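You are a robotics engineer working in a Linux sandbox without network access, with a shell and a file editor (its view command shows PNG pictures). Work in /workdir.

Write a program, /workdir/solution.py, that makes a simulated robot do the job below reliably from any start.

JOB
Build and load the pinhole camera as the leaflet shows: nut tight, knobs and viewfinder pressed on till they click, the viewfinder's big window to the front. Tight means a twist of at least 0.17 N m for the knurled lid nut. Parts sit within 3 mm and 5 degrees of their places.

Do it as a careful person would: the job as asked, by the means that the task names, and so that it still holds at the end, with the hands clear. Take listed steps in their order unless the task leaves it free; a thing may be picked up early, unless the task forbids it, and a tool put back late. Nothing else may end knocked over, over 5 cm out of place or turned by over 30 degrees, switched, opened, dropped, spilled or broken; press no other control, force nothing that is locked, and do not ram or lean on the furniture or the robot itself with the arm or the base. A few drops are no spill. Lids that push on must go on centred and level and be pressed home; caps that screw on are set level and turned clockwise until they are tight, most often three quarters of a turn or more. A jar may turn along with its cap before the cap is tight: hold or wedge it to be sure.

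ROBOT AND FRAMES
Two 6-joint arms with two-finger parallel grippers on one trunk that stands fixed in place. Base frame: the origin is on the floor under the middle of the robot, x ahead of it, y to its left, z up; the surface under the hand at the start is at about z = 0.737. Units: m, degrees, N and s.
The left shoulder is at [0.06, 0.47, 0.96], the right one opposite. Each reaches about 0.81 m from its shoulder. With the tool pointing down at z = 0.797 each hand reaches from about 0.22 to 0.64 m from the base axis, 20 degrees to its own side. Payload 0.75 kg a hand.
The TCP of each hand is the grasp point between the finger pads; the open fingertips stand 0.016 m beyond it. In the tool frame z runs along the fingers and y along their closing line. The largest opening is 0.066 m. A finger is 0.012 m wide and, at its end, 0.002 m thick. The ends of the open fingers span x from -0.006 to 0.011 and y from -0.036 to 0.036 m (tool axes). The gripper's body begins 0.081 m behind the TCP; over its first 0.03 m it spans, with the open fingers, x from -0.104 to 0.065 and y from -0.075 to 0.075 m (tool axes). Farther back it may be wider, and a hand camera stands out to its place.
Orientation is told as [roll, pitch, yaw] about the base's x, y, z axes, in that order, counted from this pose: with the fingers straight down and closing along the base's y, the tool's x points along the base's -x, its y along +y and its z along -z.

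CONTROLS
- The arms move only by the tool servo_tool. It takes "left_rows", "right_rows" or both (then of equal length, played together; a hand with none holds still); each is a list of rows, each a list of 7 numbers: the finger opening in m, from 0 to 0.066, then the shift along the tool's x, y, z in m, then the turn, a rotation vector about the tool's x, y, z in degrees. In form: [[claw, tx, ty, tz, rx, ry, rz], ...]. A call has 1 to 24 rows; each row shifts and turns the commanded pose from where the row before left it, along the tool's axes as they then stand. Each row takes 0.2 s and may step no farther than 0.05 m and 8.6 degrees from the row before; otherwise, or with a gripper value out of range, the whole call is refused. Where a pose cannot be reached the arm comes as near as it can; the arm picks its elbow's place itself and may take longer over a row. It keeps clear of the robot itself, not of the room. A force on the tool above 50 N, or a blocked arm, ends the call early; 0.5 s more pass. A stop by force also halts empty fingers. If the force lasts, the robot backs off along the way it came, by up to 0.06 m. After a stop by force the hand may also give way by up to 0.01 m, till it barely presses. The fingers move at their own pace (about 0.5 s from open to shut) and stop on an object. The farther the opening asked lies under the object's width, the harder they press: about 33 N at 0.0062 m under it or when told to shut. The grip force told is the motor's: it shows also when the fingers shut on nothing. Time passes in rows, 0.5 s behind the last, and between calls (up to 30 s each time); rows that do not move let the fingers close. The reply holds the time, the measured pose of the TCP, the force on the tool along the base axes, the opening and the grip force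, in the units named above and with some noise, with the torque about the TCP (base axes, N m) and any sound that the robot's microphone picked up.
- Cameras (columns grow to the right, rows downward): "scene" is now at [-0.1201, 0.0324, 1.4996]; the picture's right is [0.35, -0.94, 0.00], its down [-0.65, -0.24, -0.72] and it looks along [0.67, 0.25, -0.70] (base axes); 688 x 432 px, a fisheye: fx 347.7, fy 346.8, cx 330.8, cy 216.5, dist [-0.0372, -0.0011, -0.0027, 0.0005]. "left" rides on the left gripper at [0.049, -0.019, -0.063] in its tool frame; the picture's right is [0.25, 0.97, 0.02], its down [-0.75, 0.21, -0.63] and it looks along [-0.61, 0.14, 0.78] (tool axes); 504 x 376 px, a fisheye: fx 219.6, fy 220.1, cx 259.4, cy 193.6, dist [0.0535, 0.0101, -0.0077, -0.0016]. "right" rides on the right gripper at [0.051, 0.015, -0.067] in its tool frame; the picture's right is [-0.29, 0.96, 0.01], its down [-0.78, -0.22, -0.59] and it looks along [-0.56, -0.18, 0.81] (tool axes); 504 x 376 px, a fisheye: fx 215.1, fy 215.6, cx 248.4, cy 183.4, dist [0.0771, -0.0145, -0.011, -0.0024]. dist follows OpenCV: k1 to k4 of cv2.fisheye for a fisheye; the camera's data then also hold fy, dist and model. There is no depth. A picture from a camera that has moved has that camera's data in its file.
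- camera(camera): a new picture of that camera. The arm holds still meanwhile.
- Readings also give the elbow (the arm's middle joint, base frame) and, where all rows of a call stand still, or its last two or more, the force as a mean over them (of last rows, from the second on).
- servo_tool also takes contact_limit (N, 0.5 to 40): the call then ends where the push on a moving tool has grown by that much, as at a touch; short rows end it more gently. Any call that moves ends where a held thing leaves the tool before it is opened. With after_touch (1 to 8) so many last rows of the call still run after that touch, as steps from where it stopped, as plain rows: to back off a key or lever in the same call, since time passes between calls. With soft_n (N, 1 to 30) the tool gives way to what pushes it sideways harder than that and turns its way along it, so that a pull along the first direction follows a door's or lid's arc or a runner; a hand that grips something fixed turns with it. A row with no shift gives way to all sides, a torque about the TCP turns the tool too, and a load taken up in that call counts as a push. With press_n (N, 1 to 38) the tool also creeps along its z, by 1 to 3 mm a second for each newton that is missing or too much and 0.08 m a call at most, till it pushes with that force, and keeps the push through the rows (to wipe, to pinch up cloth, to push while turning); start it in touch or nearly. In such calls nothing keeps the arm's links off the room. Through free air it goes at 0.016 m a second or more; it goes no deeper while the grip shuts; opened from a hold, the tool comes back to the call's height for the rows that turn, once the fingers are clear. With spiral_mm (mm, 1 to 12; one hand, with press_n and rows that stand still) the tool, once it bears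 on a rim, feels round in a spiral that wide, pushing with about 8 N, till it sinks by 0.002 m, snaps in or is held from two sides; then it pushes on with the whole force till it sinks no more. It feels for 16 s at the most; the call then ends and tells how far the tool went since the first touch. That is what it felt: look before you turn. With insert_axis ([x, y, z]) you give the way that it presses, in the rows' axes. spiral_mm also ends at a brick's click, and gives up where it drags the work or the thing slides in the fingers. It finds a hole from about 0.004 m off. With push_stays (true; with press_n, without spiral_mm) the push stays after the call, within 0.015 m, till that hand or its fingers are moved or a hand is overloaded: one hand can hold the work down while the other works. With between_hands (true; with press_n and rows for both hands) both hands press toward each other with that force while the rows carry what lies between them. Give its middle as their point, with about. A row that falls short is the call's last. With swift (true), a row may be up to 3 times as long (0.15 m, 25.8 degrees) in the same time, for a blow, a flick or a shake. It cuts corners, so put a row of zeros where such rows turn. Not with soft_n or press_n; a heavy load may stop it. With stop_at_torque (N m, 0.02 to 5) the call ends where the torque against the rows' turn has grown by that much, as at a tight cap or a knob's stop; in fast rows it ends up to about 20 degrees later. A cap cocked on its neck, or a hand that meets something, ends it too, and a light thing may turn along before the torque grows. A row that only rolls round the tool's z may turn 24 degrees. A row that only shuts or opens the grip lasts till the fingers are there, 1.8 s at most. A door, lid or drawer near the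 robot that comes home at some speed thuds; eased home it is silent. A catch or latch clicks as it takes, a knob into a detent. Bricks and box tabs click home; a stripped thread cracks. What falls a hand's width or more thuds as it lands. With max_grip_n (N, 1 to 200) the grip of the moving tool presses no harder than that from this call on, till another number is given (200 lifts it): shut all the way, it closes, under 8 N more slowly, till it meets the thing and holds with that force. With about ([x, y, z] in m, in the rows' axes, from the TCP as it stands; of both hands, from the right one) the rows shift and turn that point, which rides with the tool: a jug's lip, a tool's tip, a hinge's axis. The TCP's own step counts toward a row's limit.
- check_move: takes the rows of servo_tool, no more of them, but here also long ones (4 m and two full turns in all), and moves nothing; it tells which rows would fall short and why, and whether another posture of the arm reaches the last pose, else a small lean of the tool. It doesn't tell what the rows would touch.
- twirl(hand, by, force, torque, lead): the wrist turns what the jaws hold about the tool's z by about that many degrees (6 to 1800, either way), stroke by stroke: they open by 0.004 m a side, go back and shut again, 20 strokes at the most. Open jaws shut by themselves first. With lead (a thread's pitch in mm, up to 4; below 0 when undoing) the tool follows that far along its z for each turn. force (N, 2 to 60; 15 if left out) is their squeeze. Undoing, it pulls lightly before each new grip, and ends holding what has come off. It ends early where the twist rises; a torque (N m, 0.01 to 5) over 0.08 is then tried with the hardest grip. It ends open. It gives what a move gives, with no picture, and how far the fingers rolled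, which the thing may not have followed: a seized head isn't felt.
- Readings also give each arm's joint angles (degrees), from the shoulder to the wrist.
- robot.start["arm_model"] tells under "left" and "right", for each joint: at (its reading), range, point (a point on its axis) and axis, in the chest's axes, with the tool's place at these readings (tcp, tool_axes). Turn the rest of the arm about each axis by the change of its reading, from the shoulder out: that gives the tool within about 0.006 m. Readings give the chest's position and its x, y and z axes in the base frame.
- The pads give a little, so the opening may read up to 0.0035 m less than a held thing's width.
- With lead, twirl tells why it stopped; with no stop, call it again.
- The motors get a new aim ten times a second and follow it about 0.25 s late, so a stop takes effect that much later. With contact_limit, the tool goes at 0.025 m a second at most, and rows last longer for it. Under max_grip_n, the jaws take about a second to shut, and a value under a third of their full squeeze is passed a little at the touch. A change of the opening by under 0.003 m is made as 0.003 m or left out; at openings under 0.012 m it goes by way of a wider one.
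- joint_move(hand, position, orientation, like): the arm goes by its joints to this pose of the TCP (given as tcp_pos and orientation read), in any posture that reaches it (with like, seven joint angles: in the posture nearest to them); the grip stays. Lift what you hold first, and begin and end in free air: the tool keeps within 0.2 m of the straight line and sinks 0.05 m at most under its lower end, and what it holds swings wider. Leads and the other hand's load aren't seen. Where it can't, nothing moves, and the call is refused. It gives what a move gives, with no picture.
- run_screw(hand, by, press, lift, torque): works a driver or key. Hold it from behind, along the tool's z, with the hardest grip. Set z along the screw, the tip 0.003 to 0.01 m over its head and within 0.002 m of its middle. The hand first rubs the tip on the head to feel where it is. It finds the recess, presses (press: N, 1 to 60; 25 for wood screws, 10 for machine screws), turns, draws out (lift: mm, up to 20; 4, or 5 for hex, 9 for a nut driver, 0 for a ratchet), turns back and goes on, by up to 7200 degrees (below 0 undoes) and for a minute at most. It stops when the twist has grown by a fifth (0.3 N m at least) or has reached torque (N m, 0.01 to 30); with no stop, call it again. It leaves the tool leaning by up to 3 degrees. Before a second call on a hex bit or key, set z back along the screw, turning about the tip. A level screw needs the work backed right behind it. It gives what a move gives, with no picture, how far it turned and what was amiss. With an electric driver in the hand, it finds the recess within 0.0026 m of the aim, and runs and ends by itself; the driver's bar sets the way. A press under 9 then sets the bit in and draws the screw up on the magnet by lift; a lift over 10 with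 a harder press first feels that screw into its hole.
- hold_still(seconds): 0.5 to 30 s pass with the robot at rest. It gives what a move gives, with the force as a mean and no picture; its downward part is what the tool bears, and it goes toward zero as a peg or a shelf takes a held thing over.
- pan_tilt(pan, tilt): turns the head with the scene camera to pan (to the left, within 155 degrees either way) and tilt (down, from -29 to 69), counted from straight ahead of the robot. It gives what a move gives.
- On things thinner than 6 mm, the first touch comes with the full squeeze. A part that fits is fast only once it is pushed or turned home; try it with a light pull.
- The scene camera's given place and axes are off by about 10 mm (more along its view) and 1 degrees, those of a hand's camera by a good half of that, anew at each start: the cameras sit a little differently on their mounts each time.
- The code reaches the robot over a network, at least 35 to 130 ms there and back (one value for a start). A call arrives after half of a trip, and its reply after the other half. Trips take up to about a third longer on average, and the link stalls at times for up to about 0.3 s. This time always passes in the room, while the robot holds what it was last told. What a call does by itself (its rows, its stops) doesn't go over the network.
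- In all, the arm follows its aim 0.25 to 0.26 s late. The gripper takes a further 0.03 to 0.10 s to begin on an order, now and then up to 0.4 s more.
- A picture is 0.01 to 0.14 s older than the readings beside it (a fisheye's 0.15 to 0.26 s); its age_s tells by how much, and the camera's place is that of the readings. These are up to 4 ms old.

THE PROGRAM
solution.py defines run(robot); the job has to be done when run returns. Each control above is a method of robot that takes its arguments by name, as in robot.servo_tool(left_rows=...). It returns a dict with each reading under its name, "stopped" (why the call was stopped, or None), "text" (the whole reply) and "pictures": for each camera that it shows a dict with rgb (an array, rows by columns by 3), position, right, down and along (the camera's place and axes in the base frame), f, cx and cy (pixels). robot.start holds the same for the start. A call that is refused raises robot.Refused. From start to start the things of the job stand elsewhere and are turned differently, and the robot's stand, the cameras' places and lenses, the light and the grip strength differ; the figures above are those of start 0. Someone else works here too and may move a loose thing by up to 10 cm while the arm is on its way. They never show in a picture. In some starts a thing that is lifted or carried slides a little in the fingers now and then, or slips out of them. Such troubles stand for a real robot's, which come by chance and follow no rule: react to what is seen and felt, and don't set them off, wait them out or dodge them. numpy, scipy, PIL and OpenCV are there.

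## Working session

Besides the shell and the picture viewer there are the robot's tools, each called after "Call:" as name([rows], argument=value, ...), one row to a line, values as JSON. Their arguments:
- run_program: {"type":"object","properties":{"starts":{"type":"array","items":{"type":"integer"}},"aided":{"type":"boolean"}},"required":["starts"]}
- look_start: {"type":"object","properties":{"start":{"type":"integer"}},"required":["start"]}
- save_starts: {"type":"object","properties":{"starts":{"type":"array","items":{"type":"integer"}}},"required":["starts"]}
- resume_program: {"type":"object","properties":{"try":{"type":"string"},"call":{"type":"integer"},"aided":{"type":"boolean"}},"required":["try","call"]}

Start 0 reads:
clock: 0.0
left_tcp_pos: [0.3574, 0.2169, 1.0052]
left_orientation: [0.4, 0.6, 0.0]
left_force: [-0.5, -0.3, -1.0]
left_ft_torque: [-0.03, 0.01, 0.0]
left_grip_width: 0.066
left_grasp_force: 0.0
left_joint angles: [40.4, 7.2, 0.0, 91.5, 0.1, 82.1, 40.3]
left_elbow: [0.1342, 0.408, 1.25]
right_tcp_pos: [0.3399, -0.0999, 1.0301]
right_orientation: [-0.7, 0.4, 0.0]
right_force: [0.7, 0.2, 0.6]
right_ft_torque: [-0.01, 0.0, 0.0]
right_grip_width: 0.066
right_grasp_force: 0.2
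right_joint angles: [52.9, 21.9, 0.0, 65.5, 0.0, 93.4, 52.9]
right_elbow: [0.1608, -0.3369, 1.216]
chest position: [-0.0003, -0.0001, 0.9599]
chest axes: [[1.0, -0.0002, 0.0], [0.0002, 1.0, 0.0], [0.0, 0.0, 1.0]]
head pan, tilt: [20.5, 44.2]
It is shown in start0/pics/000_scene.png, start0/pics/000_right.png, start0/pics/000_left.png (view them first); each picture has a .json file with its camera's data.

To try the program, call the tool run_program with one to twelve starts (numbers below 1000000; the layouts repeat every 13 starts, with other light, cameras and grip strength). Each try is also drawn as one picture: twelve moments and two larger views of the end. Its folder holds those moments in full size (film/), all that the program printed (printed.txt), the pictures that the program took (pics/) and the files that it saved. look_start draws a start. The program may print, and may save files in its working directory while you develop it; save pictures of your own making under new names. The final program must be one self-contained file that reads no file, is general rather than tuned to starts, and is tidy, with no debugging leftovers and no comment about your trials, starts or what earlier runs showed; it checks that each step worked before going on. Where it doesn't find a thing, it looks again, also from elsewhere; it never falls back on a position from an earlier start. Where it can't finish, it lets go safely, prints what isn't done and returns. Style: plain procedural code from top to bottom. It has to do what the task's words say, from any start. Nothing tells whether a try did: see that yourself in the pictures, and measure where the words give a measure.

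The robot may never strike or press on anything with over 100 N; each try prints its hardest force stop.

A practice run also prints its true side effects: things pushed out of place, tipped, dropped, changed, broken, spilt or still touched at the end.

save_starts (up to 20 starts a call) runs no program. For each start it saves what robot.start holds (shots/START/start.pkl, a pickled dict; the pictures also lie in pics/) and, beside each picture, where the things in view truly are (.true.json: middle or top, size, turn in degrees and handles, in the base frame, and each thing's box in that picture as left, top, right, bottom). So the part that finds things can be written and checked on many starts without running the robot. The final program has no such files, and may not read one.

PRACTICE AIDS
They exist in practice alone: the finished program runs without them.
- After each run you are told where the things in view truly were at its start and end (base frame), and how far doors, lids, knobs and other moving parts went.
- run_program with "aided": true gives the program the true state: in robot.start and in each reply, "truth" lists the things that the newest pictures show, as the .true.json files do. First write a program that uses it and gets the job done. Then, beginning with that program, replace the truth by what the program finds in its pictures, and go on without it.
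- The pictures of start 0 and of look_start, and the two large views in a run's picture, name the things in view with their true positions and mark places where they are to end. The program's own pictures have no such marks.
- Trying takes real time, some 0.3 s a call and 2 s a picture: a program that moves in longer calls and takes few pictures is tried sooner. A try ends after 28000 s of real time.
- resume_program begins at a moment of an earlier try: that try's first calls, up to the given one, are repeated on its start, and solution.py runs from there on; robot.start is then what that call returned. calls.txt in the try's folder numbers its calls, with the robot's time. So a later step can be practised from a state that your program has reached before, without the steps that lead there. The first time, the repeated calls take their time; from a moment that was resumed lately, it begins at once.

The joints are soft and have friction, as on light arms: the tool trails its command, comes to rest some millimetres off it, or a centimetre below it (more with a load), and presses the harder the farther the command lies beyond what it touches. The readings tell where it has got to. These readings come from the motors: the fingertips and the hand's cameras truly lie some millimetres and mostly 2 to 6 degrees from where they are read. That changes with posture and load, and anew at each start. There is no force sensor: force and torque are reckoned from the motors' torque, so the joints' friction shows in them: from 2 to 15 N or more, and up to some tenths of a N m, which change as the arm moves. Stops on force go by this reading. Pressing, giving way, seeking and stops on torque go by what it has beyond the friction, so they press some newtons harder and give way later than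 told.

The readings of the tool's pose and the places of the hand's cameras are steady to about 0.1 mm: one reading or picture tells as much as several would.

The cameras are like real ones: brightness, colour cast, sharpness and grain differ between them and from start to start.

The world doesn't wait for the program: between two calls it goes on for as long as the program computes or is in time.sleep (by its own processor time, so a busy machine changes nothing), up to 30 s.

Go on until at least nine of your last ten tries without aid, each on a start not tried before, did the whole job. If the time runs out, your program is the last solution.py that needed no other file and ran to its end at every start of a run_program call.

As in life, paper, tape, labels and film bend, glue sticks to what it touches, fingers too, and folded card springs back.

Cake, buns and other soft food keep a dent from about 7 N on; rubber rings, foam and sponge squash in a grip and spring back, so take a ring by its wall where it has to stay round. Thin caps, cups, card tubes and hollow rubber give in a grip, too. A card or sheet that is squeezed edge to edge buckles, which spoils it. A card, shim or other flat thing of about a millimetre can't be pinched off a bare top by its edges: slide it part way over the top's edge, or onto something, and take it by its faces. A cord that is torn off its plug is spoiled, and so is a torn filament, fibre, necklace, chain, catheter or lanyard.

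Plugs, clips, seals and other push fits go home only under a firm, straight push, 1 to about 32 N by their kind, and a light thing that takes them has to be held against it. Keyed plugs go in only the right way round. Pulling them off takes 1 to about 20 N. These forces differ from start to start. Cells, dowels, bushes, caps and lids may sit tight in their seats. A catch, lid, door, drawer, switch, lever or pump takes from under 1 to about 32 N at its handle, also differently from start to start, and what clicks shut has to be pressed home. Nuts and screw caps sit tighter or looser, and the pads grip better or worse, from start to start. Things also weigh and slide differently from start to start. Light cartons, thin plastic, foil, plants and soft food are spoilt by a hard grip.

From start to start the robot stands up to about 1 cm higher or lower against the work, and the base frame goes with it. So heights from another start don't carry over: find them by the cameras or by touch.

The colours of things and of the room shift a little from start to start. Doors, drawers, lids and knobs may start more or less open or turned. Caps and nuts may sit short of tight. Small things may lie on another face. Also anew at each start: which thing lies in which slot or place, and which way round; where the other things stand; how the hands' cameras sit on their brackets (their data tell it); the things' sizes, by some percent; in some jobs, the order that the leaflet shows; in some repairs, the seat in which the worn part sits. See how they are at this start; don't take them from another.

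```bash
cd /workdir; ls -laR . | head -50; for f in start0/pics/*.json; do echo $f; cat $f; echo; done; nproc; free -g; python3 -c "import cv2, numpy, scipy; print(cv2.__version__, numpy.__version__, scipy.__version__)"
```

```text
.:
total 16
drwxr-xr-x  4 agent agent 4096 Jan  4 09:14 .
drwxr-xr-x 22 root  root  4096 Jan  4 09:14 ..
drwxr-xr-x  2 agent agent 4096 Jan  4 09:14 pics
drwxr-xr-x  3 agent agent 4096 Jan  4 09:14 start0

./pics:
total 8
drwxr-xr-x 2 agent agent 4096 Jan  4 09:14 .
drwxr-xr-x 4 agent agent 4096 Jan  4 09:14 ..

./start0:
total 12
drwxr-xr-x 3 agent agent 4096 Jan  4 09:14 .
drwxr-xr-x 4 agent agent 4096 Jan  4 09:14 ..
drwxr-xr-x 2 agent agent 4096 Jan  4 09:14 pics

./start0/pics:
total 816
drwxr-xr-x 2 agent agent   4096 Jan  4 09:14 .
drwxr-xr-x 3 agent agent   4096 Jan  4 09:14 ..
-rw-r--r-- 1 agent agent    271 Jan  1  1970 000_left.json
-rw-r--r-- 1 agent agent 222414 Jan  1  1970 000_left.png
-rw-r--r-- 1 agent agent    278 Jan  1  1970 000_right.json
-rw-r--r-- 1 agent agent 232924 Jan  1  1970 000_right.png
-rw-r--r-- 1 agent agent    276 Jan  1  1970 000_scene.json
-rw-r--r-- 1 agent agent 354488 Jan  1  1970 000_scene.png
start0/pics/000_left.json
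{"position": [0.3089, 0.197, 1.0685], "right": [-0.2492, 0.9684, -0.01], "down": [0.7562, 0.201, 0.6227], "along": [0.605, 0.1476, -0.7824], "f": 219.6, "cx": 259.4, "cy": 193.6, "fy": 220.1, "dist": [0.0535, 0.0101, -0.0077, -0.0016], "model": "fisheye", "age_s": 0.172}
start0/pics/000_right.json
{"position": [0.2886, -0.0833, 1.0981], "right": [0.2866, 0.9577, -0.0264], "down": [0.7815, -0.2177, 0.5846], "along": [0.5541, -0.1882, -0.8109], "f": 215.1, "cx": 248.4, "cy": 183.4, "fy": 215.6, "dist": [0.0771, -0.0145, -0.011, -0.0024], "model": "fisheye", "age_s": 0.206}
start0/pics/000_scene.json
{"position": [-0.1201, 0.0324, 1.4996], "right": [0.3493, -0.937, 0.0], "down": [-0.6538, -0.2437, -0.7163], "along": [0.6712, 0.2502, -0.6978], "f": 347.7, "cx": 330.8, "cy": 216.5, "fy": 346.8, "dist": [-0.0372, -0.0011, -0.0027, 0.0005], "model": "fisheye", "age_s": 0.184}
2
               total        used        free      shared  buff/cache   available
Mem:               3           0           3           0           0           3
Swap:              0           0           0
4.12.0 2.3.5 1.16.1
```

View /workdir/start0/pics/000_scene.png

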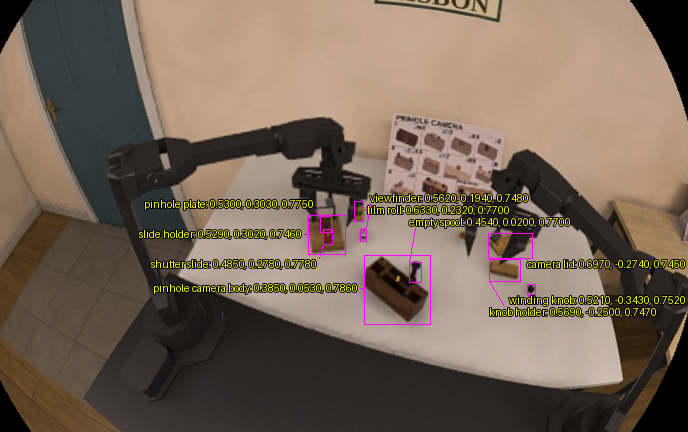

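View /workdir/start0/pics/000_right.png

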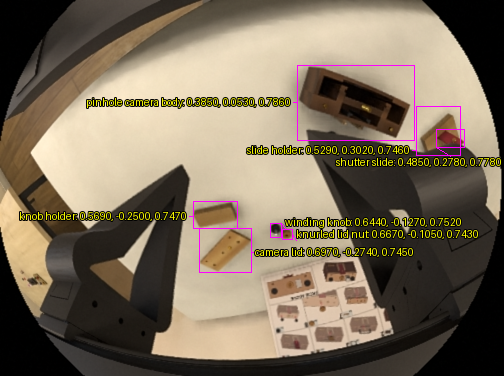

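View /workdir/start0/pics/000_left.png

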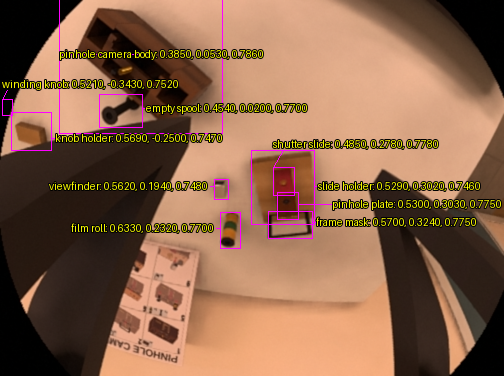

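Call:
save_starts(starts=[0,1,2,3,4,5,6,7,8,9,10,11,12])

```text
shots/0: start.pkl, pics/000_scene.true.json, pics/000_right.true.json, pics/000_left.true.json
shots/1: start.pkl, pics/000_scene.true.json, pics/000_right.true.json, pics/000_left.true.json
shots/2: start.pkl, pics/000_scene.true.json, pics/000_right.true.json, pics/000_left.true.json
shots/3: start.pkl, pics/000_scene.true.json, pics/000_right.true.json, pics/000_left.true.json
shots/4: start.pkl, pics/000_scene.true.json, pics/000_right.true.json, pics/000_left.true.json
shots/5: start.pkl, pics/000_scene.true.json, pics/000_right.true.json, pics/000_left.true.json
shots/6: start.pkl, pics/000_scene.true.json, pics/000_right.true.json, pics/000_left.true.json
shots/7: start.pkl, pics/000_scene.true.json, pics/000_right.true.json, pics/000_left.true.json
shots/8: start.pkl, pics/000_scene.true.json, pics/000_right.true.json, pics/000_left.true.json
shots/9: start.pkl, pics/000_scene.true.json, pics/000_right.true.json, pics/000_left.true.json
shots/10: start.pkl, pics/000_scene.true.json, pics/000_right.true.json, pics/000_left.true.json
shots/11: start.pkl, pics/000_scene.true.json, pics/000_right.true.json, pics/000_left.true.json
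shots/12: start.pkl, pics/000_scene.true.json, pics/000_right.true.json, pics/000_left.true.json
```

```bash
cd /workdir; ls shots/0 shots/0/pics; for f in shots/0/pics/*.true.json; do echo $f; cat $f; echo; done; python3 -c "
import pickle
d=pickle.load(open('shots/0/start.pkl','rb'))
for k,v in d.items():
    if k=='pictures':
        for c,p in v.items(): print(c,{a:(b if a!='rgb' else b.shape) for a,b in p.items()})
    else: print(k,repr(v))
"; pip list 2>/dev/null; which gcc g++ cc clang
```

```text
shots/0:
pics
start.pkl

shots/0/pics:
000_left.json
000_left.png
000_left.true.json
000_right.json
000_right.png
000_right.true.json
000_scene.json
000_scene.png
000_scene.true.json
shots/0/pics/000_left.true.json
{"time_s": 0.0, "things": [{"name": "pinhole camera body", "centre": [0.385, 0.053, 0.786], "size": [0.16, 0.068, 0.097], "yaw": 62.0, "tilt": 0, "foot_top_z": [0.737, 0.834], "box": [59, -19, 222, 133]}, {"name": "film roll", "centre": [0.633, 0.232, 0.77], "size": [0.027, 0.027, 0.066], "yaw": 52.0, "tilt": 0, "foot_top_z": [0.737, 0.803], "box": [220, 212, 240, 248]}, {"name": "empty spool", "centre": [0.454, 0.02, 0.77], "size": [0.027, 0.027, 0.066], "yaw": 8.0, "tilt": 0, "foot_top_z": [0.737, 0.803], "box": [99, 94, 142, 127]}, {"name": "frame mask", "centre": [0.57, 0.324, 0.775], "size": [0.075, 0.003, 0.068], "yaw": 119.0, "tilt": 0, "foot_top_z": [0.741, 0.81], "box": [268, 211, 312, 238]}, {"name": "pinhole plate", "centre": [0.53, 0.303, 0.775], "size": [0.032, 0.002, 0.068], "yaw": -61.0, "tilt": 2, "foot_top_z": [0.741, 0.81], "box": [277, 192, 298, 219]}, {"name": "shutter slide", "centre": [0.485, 0.278, 0.778], "size": [0.028, 0.01, 0.072], "yaw": -63.0, "tilt": 0, "foot_top_z": [0.741, 0.814], "box": [273, 167, 294, 195]}, {"name": "camera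 lid", "centre": [0.697, -0.274, 0.745], "size": [0.16, 0.06, 0.015], "yaw": -51.0, "tilt": 0, "foot_top_z": [0.737, 0.752]}, {"name": "knurled lid nut", "centre": [0.667, -0.105, 0.743], "size": [0.023, 0.023, 0.013], "yaw": 87.0, "tilt": 0, "foot_top_z": [0.737, 0.75]}, {"name": "winding knob", "centre": [0.644, -0.127, 0.752], "size": [0.023, 0.023, 0.03], "yaw": -47.0, "tilt": 180, "foot_top_z": [0.737, 0.767]}, {"name": "winding knob", "centre": [0.521, -0.343, 0.752], "size": [0.023, 0.023, 0.03], "yaw": -71.0, "tilt": 180, "foot_top_z": [0.737, 0.767], "box": [2, 99, 12, 115]}, {"name": "viewfinder", "centre": [0.562, 0.194, 0.748], "size": [0.019, 0.028, 0.022], "yaw": -72.0, "tilt": 0, "foot_top_z": [0.737, 0.759], "box": [214, 179, 228, 199]}, {"name": "slide holder", "centre": [0.529, 0.302, 0.746], "size": [0.096, 0.132, 0.017], "yaw": -61.0, "tilt": 0, "foot_top_z": [0.737, 0.754], "box": [251, 150, 314, 224]}, {"name": "knob holder", "centre": [0.569, -0.25, 0.747], "size": [0.089, 0.038, 0.019], "yaw": 91.0, "tilt": 180, "foot_top_z": [0.737, 0.756], "box": [11, 112, 51, 150]}]}
shots/0/pics/000_right.true.json
{"time_s": 0.0, "things": [{"name": "pinhole camera body", "centre": [0.385, 0.053, 0.786], "size": [0.16, 0.068, 0.097], "yaw": 62.0, "tilt": 0, "foot_top_z": [0.737, 0.834], "box": [297, 65, 414, 140]}, {"name": "film roll", "centre": [0.633, 0.232, 0.77], "size": [0.027, 0.027, 0.066], "yaw": 52.0, "tilt": 0, "foot_top_z": [0.737, 0.803]}, {"name": "empty spool", "centre": [0.454, 0.02, 0.77], "size": [0.027, 0.027, 0.066], "yaw": 8.0, "tilt": 0, "foot_top_z": [0.737, 0.803]}, {"name": "frame mask", "centre": [0.57, 0.324, 0.775], "size": [0.075, 0.003, 0.068], "yaw": 119.0, "tilt": 0, "foot_top_z": [0.741, 0.81]}, {"name": "pinhole plate", "centre":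 [0.53, 0.303, 0.775], "size": [0.032, 0.002, 0.068], "yaw": -61.0, "tilt": 2, "foot_top_z": [0.741, 0.81]}, {"name": "shutter slide", "centre": [0.485, 0.278, 0.778], "size": [0.028, 0.01, 0.072], "yaw": -63.0, "tilt": 0, "foot_top_z": [0.741, 0.814], "box": [436, 129, 464, 147]}, {"name": "camera lid", "centre": [0.697, -0.274, 0.745], "size": [0.16, 0.06, 0.015], "yaw": -51.0, "tilt": 0, "foot_top_z": [0.737, 0.752], "box": [199, 228, 251, 272]}, {"name": "knurled lid nut", "centre": [0.667, -0.105, 0.743], "size": [0.023, 0.023, 0.013], "yaw": 87.0, "tilt": 0, "foot_top_z": [0.737, 0.75], "box": [282, 229, 292, 239]}, {"name": "winding knob", "centre": [0.644, -0.127, 0.752], "size": [0.023, 0.023, 0.03], "yaw": -47.0, "tilt": 180, "foot_top_z": [0.737, 0.767], "box": [270, 223, 281, 237]}, {"name": "winding knob", "centre": [0.521, -0.343, 0.752], "size": [0.023, 0.023, 0.03], "yaw": -71.0, "tilt": 180, "foot_top_z": [0.737, 0.767]}, {"name": "viewfinder", "centre": [0.562, 0.194, 0.748], "size": [0.019, 0.028, 0.022], "yaw": -72.0, "tilt": 0, "foot_top_z": [0.737, 0.759]}, {"name": "slide holder", "centre": [0.529, 0.302, 0.746], "size": [0.096, 0.132, 0.017], "yaw": -61.0, "tilt": 0, "foot_top_z": [0.737, 0.754], "box": [416, 106, 460, 155]}, {"name": "knob holder", "centre": [0.569, -0.25, 0.747], "size": [0.089, 0.038, 0.019], "yaw": 91.0, "tilt": 180, "foot_top_z": [0.737, 0.756], "box": [193, 201, 237, 228]}]}
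shots/0/pics/000_scene.true.json
{"time_s": 0.0, "things": [{"name": "pinhole camera body", "centre": [0.385, 0.053, 0.786], "size": [0.16, 0.068, 0.097], "yaw": 62.0, "tilt": 0, "foot_top_z": [0.737, 0.834], "box": [364, 255, 430, 324]}, {"name": "film roll", "centre": [0.633, 0.232, 0.77], "size": [0.027, 0.027, 0.066], "yaw": 52.0, "tilt": 0, "foot_top_z": [0.737, 0.803], "box": [354, 201, 363, 221]}, {"name": "empty spool", "centre": [0.454, 0.02, 0.77], "size": [0.027, 0.027, 0.066], "yaw": 8.0, "tilt": 0, "foot_top_z": [0.737, 0.803], "box": [409, 262, 421, 282]}, {"name": "frame mask", "centre": [0.57, 0.324, 0.775], "size": [0.075, 0.003, 0.068], "yaw": 119.0, "tilt": 0, "foot_top_z": [0.741, 0.81]}, {"name": "pinhole plate", "centre": [0.53, 0.303, 0.775], "size": [0.032, 0.002, 0.068], "yaw": -61.0, "tilt": 2, "foot_top_z": [0.741, 0.81], "box": [320, 216, 331, 232]}, {"name": "shutter slide", "centre": [0.485, 0.278, 0.778], "size": [0.028, 0.01, 0.072], "yaw": -63.0, "tilt": 0, "foot_top_z": [0.741, 0.814], "box": [323, 229, 332, 244]}, {"name": "camera lid", "centre": [0.697, -0.274, 0.745], "size": [0.16, 0.06, 0.015], "yaw": -51.0, "tilt": 0, "foot_top_z": [0.737, 0.752], "box": [488, 233, 532, 258]}, {"name": "knurled lid nut", "centre": [0.667, -0.105, 0.743], "size": [0.023, 0.023, 0.013], "yaw": 87.0, "tilt": 0, "foot_top_z": [0.737, 0.75]}, {"name": "winding knob", "centre": [0.644, -0.127, 0.752], "size": [0.023, 0.023, 0.03], "yaw": -47.0, "tilt": 180, "foot_top_z": [0.737, 0.767]}, {"name": "winding knob", "centre": [0.521, -0.343, 0.752], "size": [0.023, 0.023, 0.03], "yaw": -71.0, "tilt": 180, "foot_top_z": [0.737, 0.767], "box": [527, 284, 535, 294]}, {"name": "viewfinder", "centre": [0.562, 0.194, 0.748], "size": [0.019, 0.028, 0.022], "yaw": -72.0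, "tilt": 0, "foot_top_z": [0.737, 0.759], "box": [360, 229, 366, 241]}, {"name": "slide holder", "centre": [0.529, 0.302, 0.746], "size": [0.096, 0.132, 0.017], "yaw": -61.0, "tilt": 0, "foot_top_z": [0.737, 0.754], "box": [308, 215, 345, 254]}, {"name": "knob holder", "centre": [0.569, -0.25, 0.747], "size": [0.089, 0.038, 0.019], "yaw": 91.0, "tilt": 180, "foot_top_z": [0.737, 0.756], "box": [489, 259, 520, 281]}]}
stopped None
text 'clock: 0.0\nleft_tcp_pos: [0.3574, 0.2169, 1.0052]\nleft_orientation: [0.4, 0.6, 0.0]\nleft_force: [-0.5, -0.3, -1.0]\nleft_ft_torque: [-0.03, 0.01, 0.0]\nleft_grip_width: 0.066\nleft_grasp_force: 0.0\nleft_joint angles: [40.4, 7.2, 0.0, 91.5, 0.1, 82.1, 40.3]\nleft_elbow: [0.1342, 0.408, 1.25]\nright_tcp_pos: [0.3399, -0.0999, 1.0301]\nright_orientation: [-0.7, 0.4, 0.0]\nright_force: [0.7, 0.2, 0.6]\nright_ft_torque: [-0.01, 0.0, 0.0]\nright_grip_width: 0.066\nright_grasp_force: 0.2\nright_joint angles: [52.9, 21.9, 0.0, 65.5, 0.0, 93.4, 52.9]\nright_elbow: [0.1608, -0.3369, 1.216]\nchest position: [-0.0003, -0.0001, 0.9599]\nchest axes: [[1.0, -0.0002, 0.0], [0.0002, 1.0, 0.0], [0.0, 0.0, 1.0]]\nhead pan, tilt: [20.5, 44.2]'
clock 0.0
left_tcp_pos [0.3574, 0.2169, 1.0052]
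left_orientation [0.4, 0.6, 0.0]
left_force [-0.5, -0.3, -1.0]
left_ft_torque [-0.03, 0.01, 0.0]
left_grip_width 0.066
left_grasp_force 0.0
left_joint angles [40.4, 7.2, 0.0, 91.5, 0.1, 82.1, 40.3]
left_elbow [0.1342, 0.408, 1.25]
right_tcp_pos [0.3399, -0.0999, 1.0301]
right_orientation [-0.7, 0.4, 0.0]
right_force [0.7, 0.2, 0.6]
right_ft_torque [-0.01, 0.0, 0.0]
right_grip_width 0.066
right_grasp_force 0.2
right_joint angles [52.9, 21.9, 0.0, 65.5, 0.0, 93.4, 52.9]
right_elbow [0.1608, -0.3369, 1.216]
chest position [-0.0003, -0.0001, 0.9599]
chest axes [[1.0, -0.0002, 0.0], [0.0002, 1.0, 0.0], [0.0, 0.0, 1.0]]
head pan, tilt [20.5, 44.2]
scene {'position': array([-0.1201,  0.0324,  1.4996]), 'right': array([ 0.3493, -0.937 ,  0.    ]), 'down': array([-0.6538, -0.2437, -0.7163]), 'along': array([ 0.6712,  0.2502, -0.6978]), 'f': 347.7, 'cx': 330.8, 'cy': 216.5, 'fy': 346.8, 'dist': array([-0.0372, -0.0011, -0.0027,  0.0005]), 'model': 'fisheye', 'age_s': 0.184, 'rgb': (432, 688, 3)}
right {'position': array([ 0.2886, -0.0833,  1.0981]), 'right': array([ 0.2866,  0.9577, -0.0264]), 'down': array([ 0.7815, -0.2177,  0.5846]), 'along': array([ 0.5541, -0.1882, -0.8109]), 'f': 215.1, 'cx': 248.4, 'cy': 183.4, 'fy': 215.6, 'dist': array([ 0.0771, -0.0145, -0.011 , -0.0024]), 'model': 'fisheye', 'age_s': 0.206, 'rgb': (376, 504, 3)}
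left {'position': array([0.3089, 0.197 , 1.0685]), 'right': array([-0.2492,  0.9684, -0.01  ]), 'down': array([0.7562, 0.201 , 0.6227]), 'along': array([ 0.605 ,  0.1476, -0.7824]), 'f': 219.6, 'cx': 259.4, 'cy': 193.6, 'fy': 220.1, 'dist': array([ 0.0535,  0.0101, -0.0077, -0.0016]), 'model': 'fisheye', 'age_s': 0.172, 'rgb': (376, 504, 3)}
arm_model {'left': {'at': [40.37, 7.15, 0.0, 91.53, 0.09, 82.09, 40.32], 'range': [[-175.0, 175.0], [-104.0, 70.0], [0.0, 0.0], [2.0, 178.0], [-175.0, 175.0], [-105.0, 126.0], [-175.0, 175.0]], 'point': [[0.06, 0.47, -0.048], [0.06, 0.47, 0.0], [0.06, 0.47, 0.0], [0.1335, 0.4075, 0.2902], [0.2841, 0.2795, 0.26], [0.3594, 0.2155, 0.2449], [0.3582, 0.2163, 0.1402]], 'axis': [[0.0, 0.0, -1.0], [0.6477, 0.7619, 0.0], [0.0, 0.0, 0.0], [0.6477, 0.7619, 0.0], [-0.7532, 0.6403, 0.151], [0.6475, 0.7621, -0.0015], [0.0113, -0.0076, 0.9999]], 'slides': [False, False, False, False, False, False, False], 'tcp': [0.3572, 0.217, 0.0452], 'tool_axes': [[-0.9999, -0.0003, 0.0105], [-0.0002, 1.0, 0.0076], [-0.0105, 0.0076, -0.9999]]}, 'right': {'at': [52.93, 21.91, 0.0, 65.49, -0.01, 93.41, 52.88], 'range': [[-175.0, 175.0], [-104.0, 70.0], [0.0, 0.0], [2.0, 178.0], [-175.0, 175.0], [-105.0, 126.0], [-175.0, 175.0]], 'point': [[0.06, -0.47, -0.0481], [0.06, -0.47, 0.0], [0.06, -0.47, 0.0], [0.1608, -0.3366, 0.2561], [0.2812, -0.1772, 0.2652], [0.3414, -0.0975, 0.2697], [0.3406, -0.0987, 0.165]], 'axis': [[0.0, 0.0, 1.0], [-0.7979, 0.6028, 0.0], [0.0, 0.0, 0.0], [-0.7979, 0.6028, 0.0], [0.6022, 0.7971, 0.0453], [-0.7979, 0.6028, -0.0002], [-0.0084, -0.0115, -0.9999]], 'slides': [False, False, False, False, False, False, False], 'tcp': [0.3399, -0.0997, 0.07], 'tool_axes': [[-1.0, 0.0, 0.0076], [-0.0001, 0.9999, -0.0115], [-0.0076, -0.0115, -0.9999]]}}which: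 no gcc in (/usr/local/sbin:/usr/local/bin:/usr/sbin:/usr/bin:/sbin:/bin)
which: no g++ in (/usr/local/sbin:/usr/local/bin:/usr/sbin:/usr/bin:/sbin:/bin)
which: no cc in (/usr/local/sbin:/usr/local/bin:/usr/sbin:/usr/bin:/sbin:/bin)
which: no clang in (/usr/local/sbin:/usr/local/bin:/usr/sbin:/usr/bin:/sbin:/bin)
```

```bash
cd /workdir; python3 -c "
import json,pickle
for s in range(13):
    d=pickle.load(open(f'shots/{s}/start.pkl','rb'))
    print('start',s,d['left_tcp_pos'],d['right_tcp_pos'],d['head pan, tilt'])
    for t in json.load(open(f'shots/{s}/pics/000_scene.true.json'))['things']:
        print('   %-20s'%t['name'],t['centre'],t['size'],t['yaw'],t['tilt'])
" | head -90; python3 -m pip list 2>/dev/null; python3 -V; python3 -c "
import pkgutil; print([m.name for m in pkgutil.iter_modules() if 'site-packages' in str(m.module_finder)])"
```

```text
start 0 [0.3574, 0.2169, 1.0052] [0.3399, -0.0999, 1.0301] [20.5, 44.2]
   pinhole camera body  [0.385, 0.053, 0.786] [0.16, 0.068, 0.097] 62.0 0
   film roll            [0.633, 0.232, 0.77] [0.027, 0.027, 0.066] 52.0 0
   empty spool          [0.454, 0.02, 0.77] [0.027, 0.027, 0.066] 8.0 0
   frame mask           [0.57, 0.324, 0.775] [0.075, 0.003, 0.068] 119.0 0
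   pinhole plate        [0.53, 0.303, 0.775] [0.032, 0.002, 0.068] -61.0 2
   shutter slide        [0.485, 0.278, 0.778] [0.028, 0.01, 0.072] -63.0 0
   camera lid           [0.697, -0.274, 0.745] [0.16, 0.06, 0.015] -51.0 0
   knurled lid nut      [0.667, -0.105, 0.743] [0.023, 0.023, 0.013] 87.0 0
   winding knob         [0.644, -0.127, 0.752] [0.023, 0.023, 0.03] -47.0 180
   winding knob         [0.521, -0.343, 0.752] [0.023, 0.023, 0.03] -71.0 180
   viewfinder           [0.562, 0.194, 0.748] [0.019, 0.028, 0.022] -72.0 0
   slide holder         [0.529, 0.302, 0.746] [0.096, 0.132, 0.017] -61.0 0
   knob holder          [0.569, -0.25, 0.747] [0.089, 0.038, 0.019] 91.0 180
start 1 [0.402, 0.211, 0.979] [0.3839, -0.1652, 0.9792] [-10.3, 54.8]
   pinhole camera body  [0.374, 0.069, 0.785] [0.151, 0.064, 0.091] -111.0 0
   film roll            [0.61, 0.034, 0.771] [0.025, 0.025, 0.062] -104.0 0
   empty spool          [0.424, -0.004, 0.771] [0.025, 0.025, 0.062] 93.0 0
   frame mask           [0.632, 0.28, 0.776] [0.07, 0.003, 0.064] 83.0 0
   pinhole plate        [0.586, 0.286, 0.776] [0.03, 0.002, 0.064] -97.0 2
   shutter slide        [0.542, 0.292, 0.778] [0.026, 0.009, 0.068] -98.0 0
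   camera lid           [0.652, -0.403, 0.747] [0.151, 0.056, 0.014] -11.0 0
   winding knob         [0.577, -0.236, 0.758] [0.022, 0.022, 0.028] 46.0 0
   winding knob         [0.569, -0.28, 0.758] [0.022, 0.022, 0.028] 76.0 0
   viewfinder           [0.578, 0.203, 0.75] [0.018, 0.026, 0.021] -105.0 0
   slide holder         [0.588, 0.286, 0.748] [0.09, 0.124, 0.016] -97.0 0
   knob holder          [0.573, -0.258, 0.749] [0.084, 0.036, 0.018] -100.0 0
start 2 [0.2772, 0.0855, 1.0699] [0.3203, -0.1519, 1.0302] [8.1, 42.5]
   pinhole camera body  [0.434, -0.195, 0.797] [0.159, 0.068, 0.096] -56.0 0
   film roll            [0.557, 0.422, 0.782] [0.026, 0.026, 0.066] -116.0 0
   empty spool          [0.488, 0.138, 0.782] [0.026, 0.026, 0.066] 10.0 0
   frame mask           [0.472, 0.257, 0.787] [0.074, 0.003, 0.068] 89.0 0
   pinhole plate        [0.424, 0.257, 0.787] [0.032, 0.002, 0.068] -91.0 2
   shutter slide        [0.376, 0.258, 0.789] [0.028, 0.01, 0.072] -91.0 0
   camera lid           [0.661, -0.184, 0.756] [0.159, 0.059, 0.015] -74.0 0
   knurled lid nut      [0.581, -0.075, 0.755] [0.023, 0.023, 0.013] -113.0 0
   winding knob         [0.402, -0.042, 0.764] [0.023, 0.023, 0.03] 165.0 180
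   winding knob         [0.563, -0.215, 0.768] [0.023, 0.023, 0.03] -94.0 0
   viewfinder           [0.554, 0.18, 0.76] [0.019, 0.028, 0.022] 40.0 0
   knob holder          [0.557, -0.192, 0.758] [0.089, 0.038, 0.019] -75.0 0
   slide holder         [0.426, 0.257, 0.757] [0.095, 0.131, 0.017] -91.0 0
start 3 [0.2637, 0.1222, 1.0942] [0.3361, -0.1109, 0.9893] [-0.8, 68.8]
   pinhole camera body  [0.583, 0.104, 0.795] [0.151, 0.065, 0.092] 177.0 0
   film roll            [0.395, -0.006, 0.78] [0.025, 0.025, 0.063] 176.0 0
   empty spool          [0.568, -0.056, 0.78] [0.025, 0.025, 0.063] 156.0 0
   frame mask           [0.445, 0.289, 0.785] [0.071, 0.003, 0.065] 93.0 0
   pinhole plate        [0.4, 0.286, 0.785] [0.03, 0.002, 0.065] -87.0 2
   shutter slide        [0.354, 0.283, 0.787] [0.026, 0.009, 0.069] -87.0 0
   camera lid           [0.381, -0.195, 0.756] [0.151, 0.057, 0.014] -69.0 0
   knurled lid nut      [0.544, -0.017, 0.755] [0.022, 0.022, 0.012] 89.0 0
   winding knob         [0.548, -0.222, 0.763] [0.022, 0.022, 0.028] -127.0 180
   winding knob         [0.642, -0.202, 0.767] [0.022, 0.022, 0.028] 179.0 0
   viewfinder           [0.523, 0.192, 0.76] [0.018, 0.026, 0.021] -165.0 0
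   knob holder          [0.627, -0.185, 0.758] [0.085, 0.036, 0.018] -48.0 0
   slide holder         [0.401, 0.286, 0.757] [0.091, 0.125, 0.016] -87.0 0
start 4 [0.384, 0.2529, 1.0519] [0.2821, -0.0689, 1.0698] [18.6, 57.9]
   pinhole camera body  [0.552, 0.106, 0.792] [0.16, 0.068, 0.097] -47.0 0
   film roll            [0.471, -0.213, 0.776] [0.027, 0.027, 0.066] -53.0 0
   empty spool          [0.405, -0.029, 0.776] [0.027, 0.027, 0.066] -118.0 0
   frame mask           [0.605, 0.432, 0.782] [0.075, 0.003, 0.068] 113.0 0
   pinhole plate        [0.563, 0.414, 0.782] [0.032, 0.002, 0.068] -67.0 2
   shutter slide        [0.523, 0.398, 0.784] [0.028, 0.01, 0.072] 113.0 3
   camera lid           [0.329, 0.08, 0.751] [0.16, 0.06, 0.015] -117.0 0
   knurled lid nut      [0.579, -0.029, 0.75] [0.023, 0.023, 0.013] -20.0 0
   winding knob         [0.497, -0.149, 0.758] [0.023, 0.023, 0.03] -138.0 180
   winding knob         [0.444, -0.16, 0.763] [0.023, 0.023, 0.03] -132.0 0
   viewfinder           [0.459, 0.237, 0.755] [0.019, 0.028, 0.022] 22.0 0
   knob holder          [0.442, -0.137, 0.753] [0.09, 0.038, 0.019] -85.0 0
   slide holder         [0.562, 0.414, 0.752] [0.096, 0.132, 0.017] -67.0 0
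start 5 [0.3154, 0.1619, 1.0908] [0.278, -0.0816, 1.0682] [1.0, 40.0]
   pinhole camera body  [0.56, 0.027, 0.785] [0.145, 0.062, 0.088] -1.0 0
   film roll            [0.657, 0.125, 0.771] [0.024, 0.024, 0.06] 71.0 0
   empty spool          [0.416, 0.112, 0.771] [0.024, 0.024, 0.06] -15.0 0
   frame mask           [0.572, 0.314, 0.776] [0.068, 0.003, 0.062] -120.0 0
   pinhole plate        [0.536, 0.335, 0.776] [0.029, 0.002, 0.062] -120.0 2
   shutter slide        [0.5, 0.356, 0.778] [0.025, 0.009, 0.066] 60.0 0
   camera lid           [0.6, -0.241, 0.748] [0.145, 0.054, 0.014] -105.0 0
   knurled lid nut      [0.548, -0.058, 0.747] [0.021, 0.021, 0.012] 126.0 0
   winding knob         [0.468, -0.189, 0.758] [0.021, 0.021, 0.027] 21.0 0
   winding knob         [0.485, -0.228, 0.758] [0.021, 0.021, 0.027] -78.0 0
   viewfinder           [0.542, 0.122, 0.751] [0.017, 0.025, 0.02] 15.0 0
   knob holder          [0.476, -0.209, 0.75] [0.081, 0.035, 0.017] -67.0 0
   slide holder         [0.535, 0.336, 0.749] [0.087, 0.12, 0.015] -120.0 0
start 6 [0.3027, 0.1841, 1.0746] [0.3455, -0.0751, 0.9806] [-0.6, 58.7]
   pinhole camera body  [0.499, 0.166, 0.788] [0.158, 0.067, 0.096] 109.0 0
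   film roll            [0.732, 0.355, 0.773] [0.026, 0.026, 0.065] -72.0 0
   empty spool          [0.722, -0.263, 0.773] [0.026, 0.026, 0.065] -102.0 0
   frame mask           [0.5, 0.384, 0.778] [0.074, 0.003, 0.067] 120.0 0
   pinhole plate        [0.461, 0.361, 0.778] [0.032, 0.002, 0.067] -60.0 2
   shutter slide        [0.417, 0.336, 0.78] [0.027, 0.009, 0.071] -60.0 0
Python 3.13.15
['OpenGL', 'PIL', 'absl', 'etils', 'fsspec', 'glfw', 'importlib_resources', 'mujoco', 'numpy', 'scipy', 'typing_extensions', 'zipp']Exception ignored on flushing sys.stdout:
BrokenPipeError: [Errno 32] Broken pipe
```

```bash
cd /workdir; python3 -c "
import cv2,numpy as np
ims=[cv2.imread(f'shots/{s}/pics/000_scene.png') for s in range(1,7)]
cv2.imwrite('/tmp/a.png',np.vstack([np.hstack(ims[i:i+2]) for i in (0,2,4)]))
"
```

```text
(no output)
```

View /tmp/a.png

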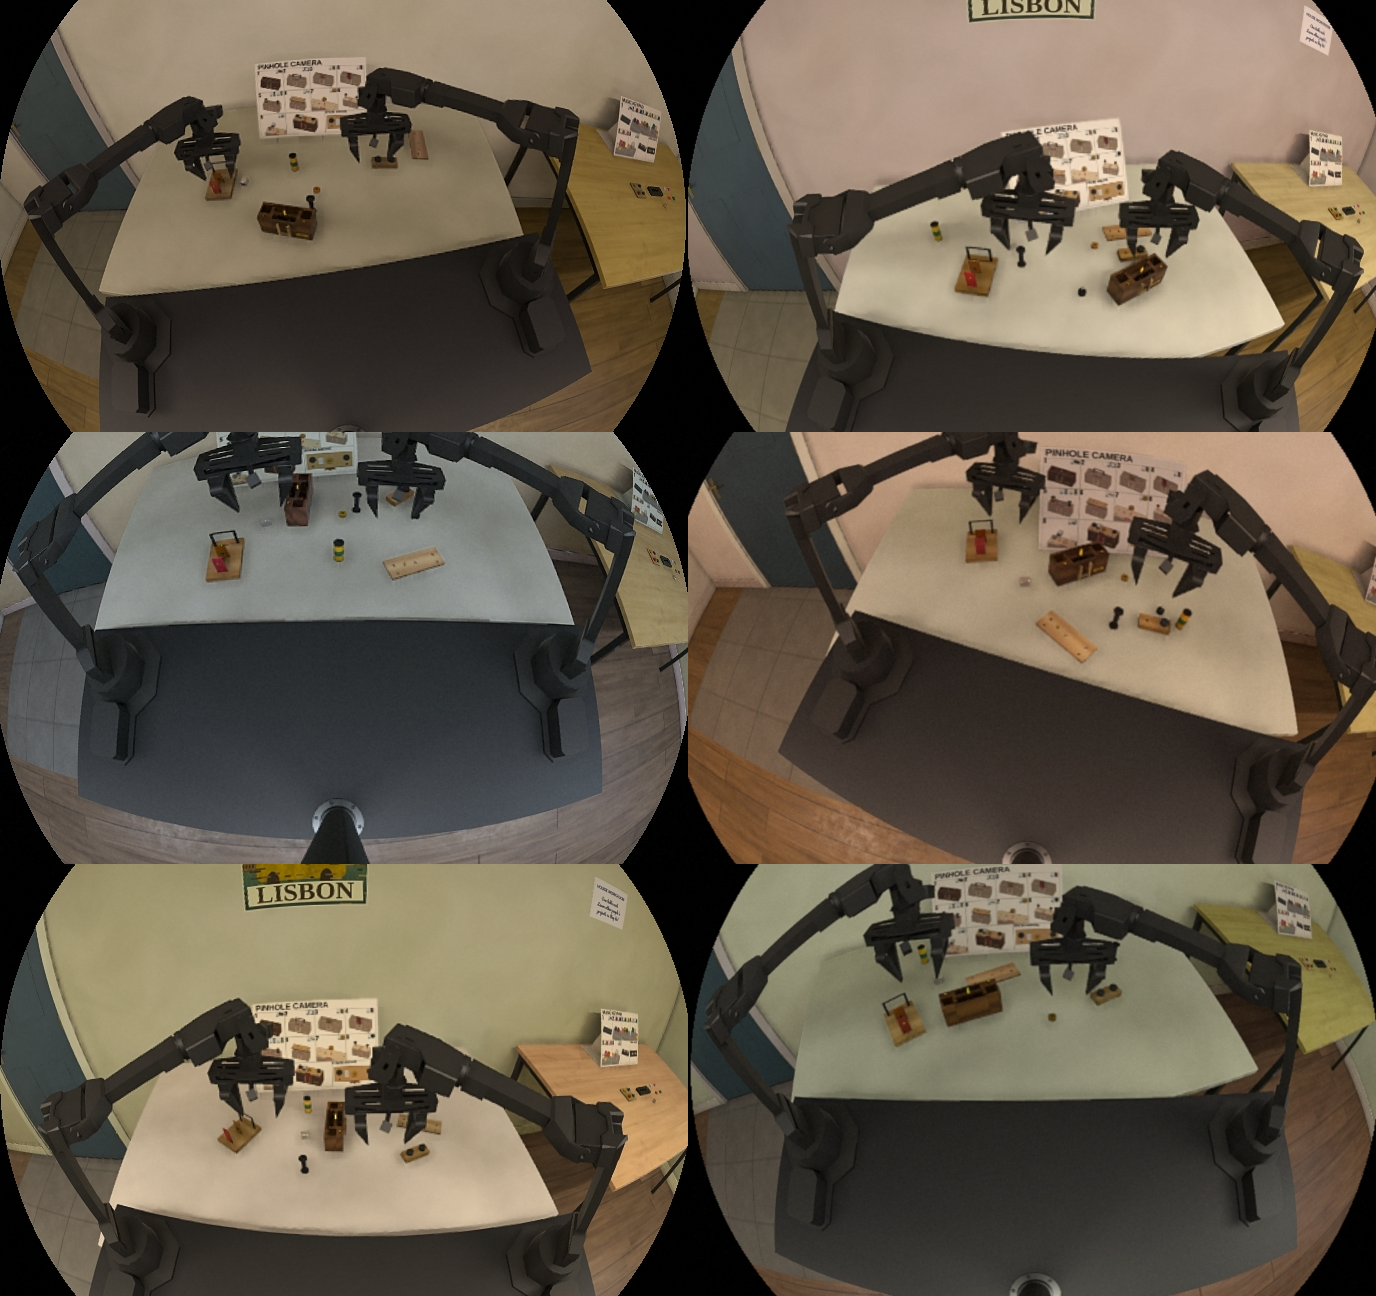

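```bash
cd /workdir; cat > lay.py <<'E'
import json,pickle,sys
ab={'pinhole camera body':'body','film roll':'film','empty spool':'spool','frame mask':'mask','pinhole plate':'plate','shutter slide':'shut','camera lid':'lid','knurled lid nut':'nut','winding knob':'knob','viewfinder':'vf','slide holder':'SH','knob holder':'KH'}
for s in map(int,sys.argv[1:]):
    T=json.load(open(f'shots/{s}/pics/000_scene.true.json'))['things']
    print(s,'L',T[0]['size'][0],'z',T[0]['foot_top_z'][0],' | '.join('%s %d,%d y%d%s'%(ab.get(t['name'],t['name']),t['centre'][0]*1000,t['centre'][1]*1000,t['yaw'],(' T%d'%t['tilt'] if t['tilt']>4 else '')) for t in T))
E
python3 lay.py $(seq 0 12)
```

```text
0 L 0.16 z 0.737 body 385,53 y62 | film 633,232 y52 | spool 454,20 y8 | mask 570,324 y119 | plate 530,303 y-61 | shut 485,278 y-63 | lid 697,-274 y-51 | nut 667,-105 y87 | knob 644,-127 y-47 T180 | knob 521,-343 y-71 T180 | vf 562,194 y-72 | SH 529,302 y-61 | KH 569,-250 y91 T180
1 L 0.151 z 0.739 body 374,69 y-111 | film 610,34 y-104 | spool 424,-4 y93 | mask 632,280 y83 | plate 586,286 y-97 | shut 542,292 y-98 | lid 652,-403 y-11 | knob 577,-236 y46 | knob 569,-280 y76 | vf 578,203 y-105 | SH 588,286 y-97 | KH 573,-258 y-100
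2 L 0.159 z 0.749 body 434,-195 y-56 | film 557,422 y-116 | spool 488,138 y10 | mask 472,257 y89 | plate 424,257 y-91 | shut 376,258 y-91 | lid 661,-184 y-74 | nut 581,-75 y-113 | knob 402,-42 y165 T180 | knob 563,-215 y-94 | vf 554,180 y40 | KH 557,-192 y-75 | SH 426,257 y-91
3 L 0.151 z 0.749 body 583,104 y177 | film 395,-6 y176 | spool 568,-56 y156 | mask 445,289 y93 | plate 400,286 y-87 | shut 354,283 y-87 | lid 381,-195 y-69 | nut 544,-17 y89 | knob 548,-222 y-127 T180 | knob 642,-202 y179 | vf 523,192 y-165 | KH 627,-185 y-48 | SH 401,286 y-87
4 L 0.16 z 0.743 body 552,106 y-47 | film 471,-213 y-53 | spool 405,-29 y-118 | mask 605,432 y113 | plate 563,414 y-67 | shut 523,398 y113 | lid 329,80 y-117 | nut 579,-29 y-20 | knob 497,-149 y-138 T180 | knob 444,-160 y-132 | vf 459,237 y22 | KH 442,-137 y-85 | SH 562,414 y-67
5 L 0.145 z 0.741 body 560,27 y-1 | film 657,125 y71 | spool 416,112 y-15 | mask 572,314 y-120 | plate 536,335 y-120 | shut 500,356 y60 | lid 600,-241 y-105 | nut 548,-58 y126 | knob 468,-189 y21 | knob 485,-228 y-78 | vf 542,122 y15 | KH 476,-209 y-67 | SH 535,336 y-120
6 L 0.158 z 0.741 body 499,166 y109 | film 732,355 y-72 | spool 722,-263 y-102 | mask 500,384 y120 | plate 461,361 y-60 | shut 417,336 y-60 | lid 632,118 y114 | nut 463,-53 y46 | knob 538,-191 y62 | knob 561,-232 y1 | vf 624,285 y36 | KH 549,-212 y-61 | SH 460,361 y-60
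7 L 0.16 z 0.742 body 572,3 y-166 | film 487,-278 y73 | spool 665,129 y-80 | mask 546,324 y91 | plate 498,323 y-89 | shut 449,322 y-89 | lid 384,-82 y-163 | nut 560,-112 y-178 | knob 550,-193 y73 | knob 561,-239 y167 | vf 483,234 y164 | SH 499,323 y-89 | KH 556,-216 y-76
8 L 0.149 z 0.731 body 595,101 y-89 | film 563,274 y139 | spool 529,353 y-170 | mask 474,384 y82 | plate 429,390 y-98 | shut 385,396 y-98 | lid 556,-261 y-21 | nut 455,27 y-101 | knob 595,-115 y1 T180 | knob 401,-204 y-11 | vf 657,237 y150 | KH 410,-184 y-114 | SH 430,390 y-98
9 L 0.146 z 0.747 body 577,67 y-20 | film 645,188 y-105 | spool 568,-254 y-175 | mask 614,342 y91 | plate 572,341 y-89 | shut 526,341 y-89 | lid 679,-237 y113 | nut 528,-158 y-16 | knob 448,-196 y169 | knob 436,-237 y30 | vf 454,42 y73 | KH 442,-217 y-107
10 L 0.152 z 0.75 body 541,93 y27 | film 434,-296 y-48 | spool 408,137 y92 | mask 514,291 y64 | plate 473,312 y-116 | shut 432,332 y-116 | lid 656,-265 y52 | nut 461,-60 y67 | knob 474,-158 y180 | knob 454,-198 y-121 | KH 464,-178 y-117 | SH 474,311 y-116
11 L 0.151 z 0.74 body 435,-299 y92 | film 381,46 y-98 | spool 517,-105 y-12 | mask 559,206 y90 | plate 513,207 y-90 | shut 468,207 y-92 | lid 755,-321 y21 | nut 664,-168 y-51 | knob 528,-286 y-49 T180 | knob 509,-385 y170 | vf 614,104 y-10 | SH 515,207 y-90
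12 L 0.156 z 0.744 body 452,-83 y-7 | film 625,-181 y51 | spool 557,209 y126 | mask 454,227 y149 | plate 431,189 y-31 | shut 408,151 y149 | lid 702,-287 y-67 | nut 636,-96 y-52 | knob 568,-293 y69 | knob 602,-323 y-93 | vf 532,96 y-166 | SH 431,188 y-31
```

Call:
save_starts(starts=[13,14,15,16,17,18,19,20,21,22,23,24,25,26,27,28,29,30,31,32])

```text
shots/13: start.pkl, pics/000_scene.true.json, pics/000_right.true.json, pics/000_left.true.json
shots/14: start.pkl, pics/000_scene.true.json, pics/000_right.true.json, pics/000_left.true.json
shots/15: start.pkl, pics/000_scene.true.json, pics/000_right.true.json, pics/000_left.true.json
shots/16: start.pkl, pics/000_scene.true.json, pics/000_right.true.json, pics/000_left.true.json
shots/17: start.pkl, pics/000_scene.true.json, pics/000_right.true.json, pics/000_left.true.json
shots/18: start.pkl, pics/000_scene.true.json, pics/000_right.true.json, pics/000_left.true.json
shots/19: start.pkl, pics/000_scene.true.json, pics/000_right.true.json, pics/000_left.true.json
shots/20: start.pkl, pics/000_scene.true.json, pics/000_right.true.json, pics/000_left.true.json
shots/21: start.pkl, pics/000_scene.true.json, pics/000_right.true.json, pics/000_left.true.json
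shots/22: start.pkl, pics/000_scene.true.json, pics/000_right.true.json, pics/000_left.true.json
shots/23: start.pkl, pics/000_scene.true.json, pics/000_right.true.json, pics/000_left.true.json
shots/24: start.pkl, pics/000_scene.true.json, pics/000_right.true.json, pics/000_left.true.json
shots/25: start.pkl, pics/000_scene.true.json, pics/000_right.true.json, pics/000_left.true.json
shots/26: start.pkl, pics/000_scene.true.json, pics/000_right.true.json, pics/000_left.true.json
shots/27: start.pkl, pics/000_scene.true.json, pics/000_right.true.json, pics/000_left.true.json
shots/28: start.pkl, pics/000_scene.true.json, pics/000_right.true.json, pics/000_left.true.json
shots/29: start.pkl, pics/000_scene.true.json, pics/000_right.true.json, pics/000_left.true.json
shots/30: start.pkl, pics/000_scene.true.json, pics/000_right.true.json, pics/000_left.true.json
shots/31: start.pkl, pics/000_scene.true.json, pics/000_right.true.json, pics/000_left.true.json
shots/32: start.pkl, pics/000_scene.true.json, pics/000_right.true.json, pics/000_left.true.json
```

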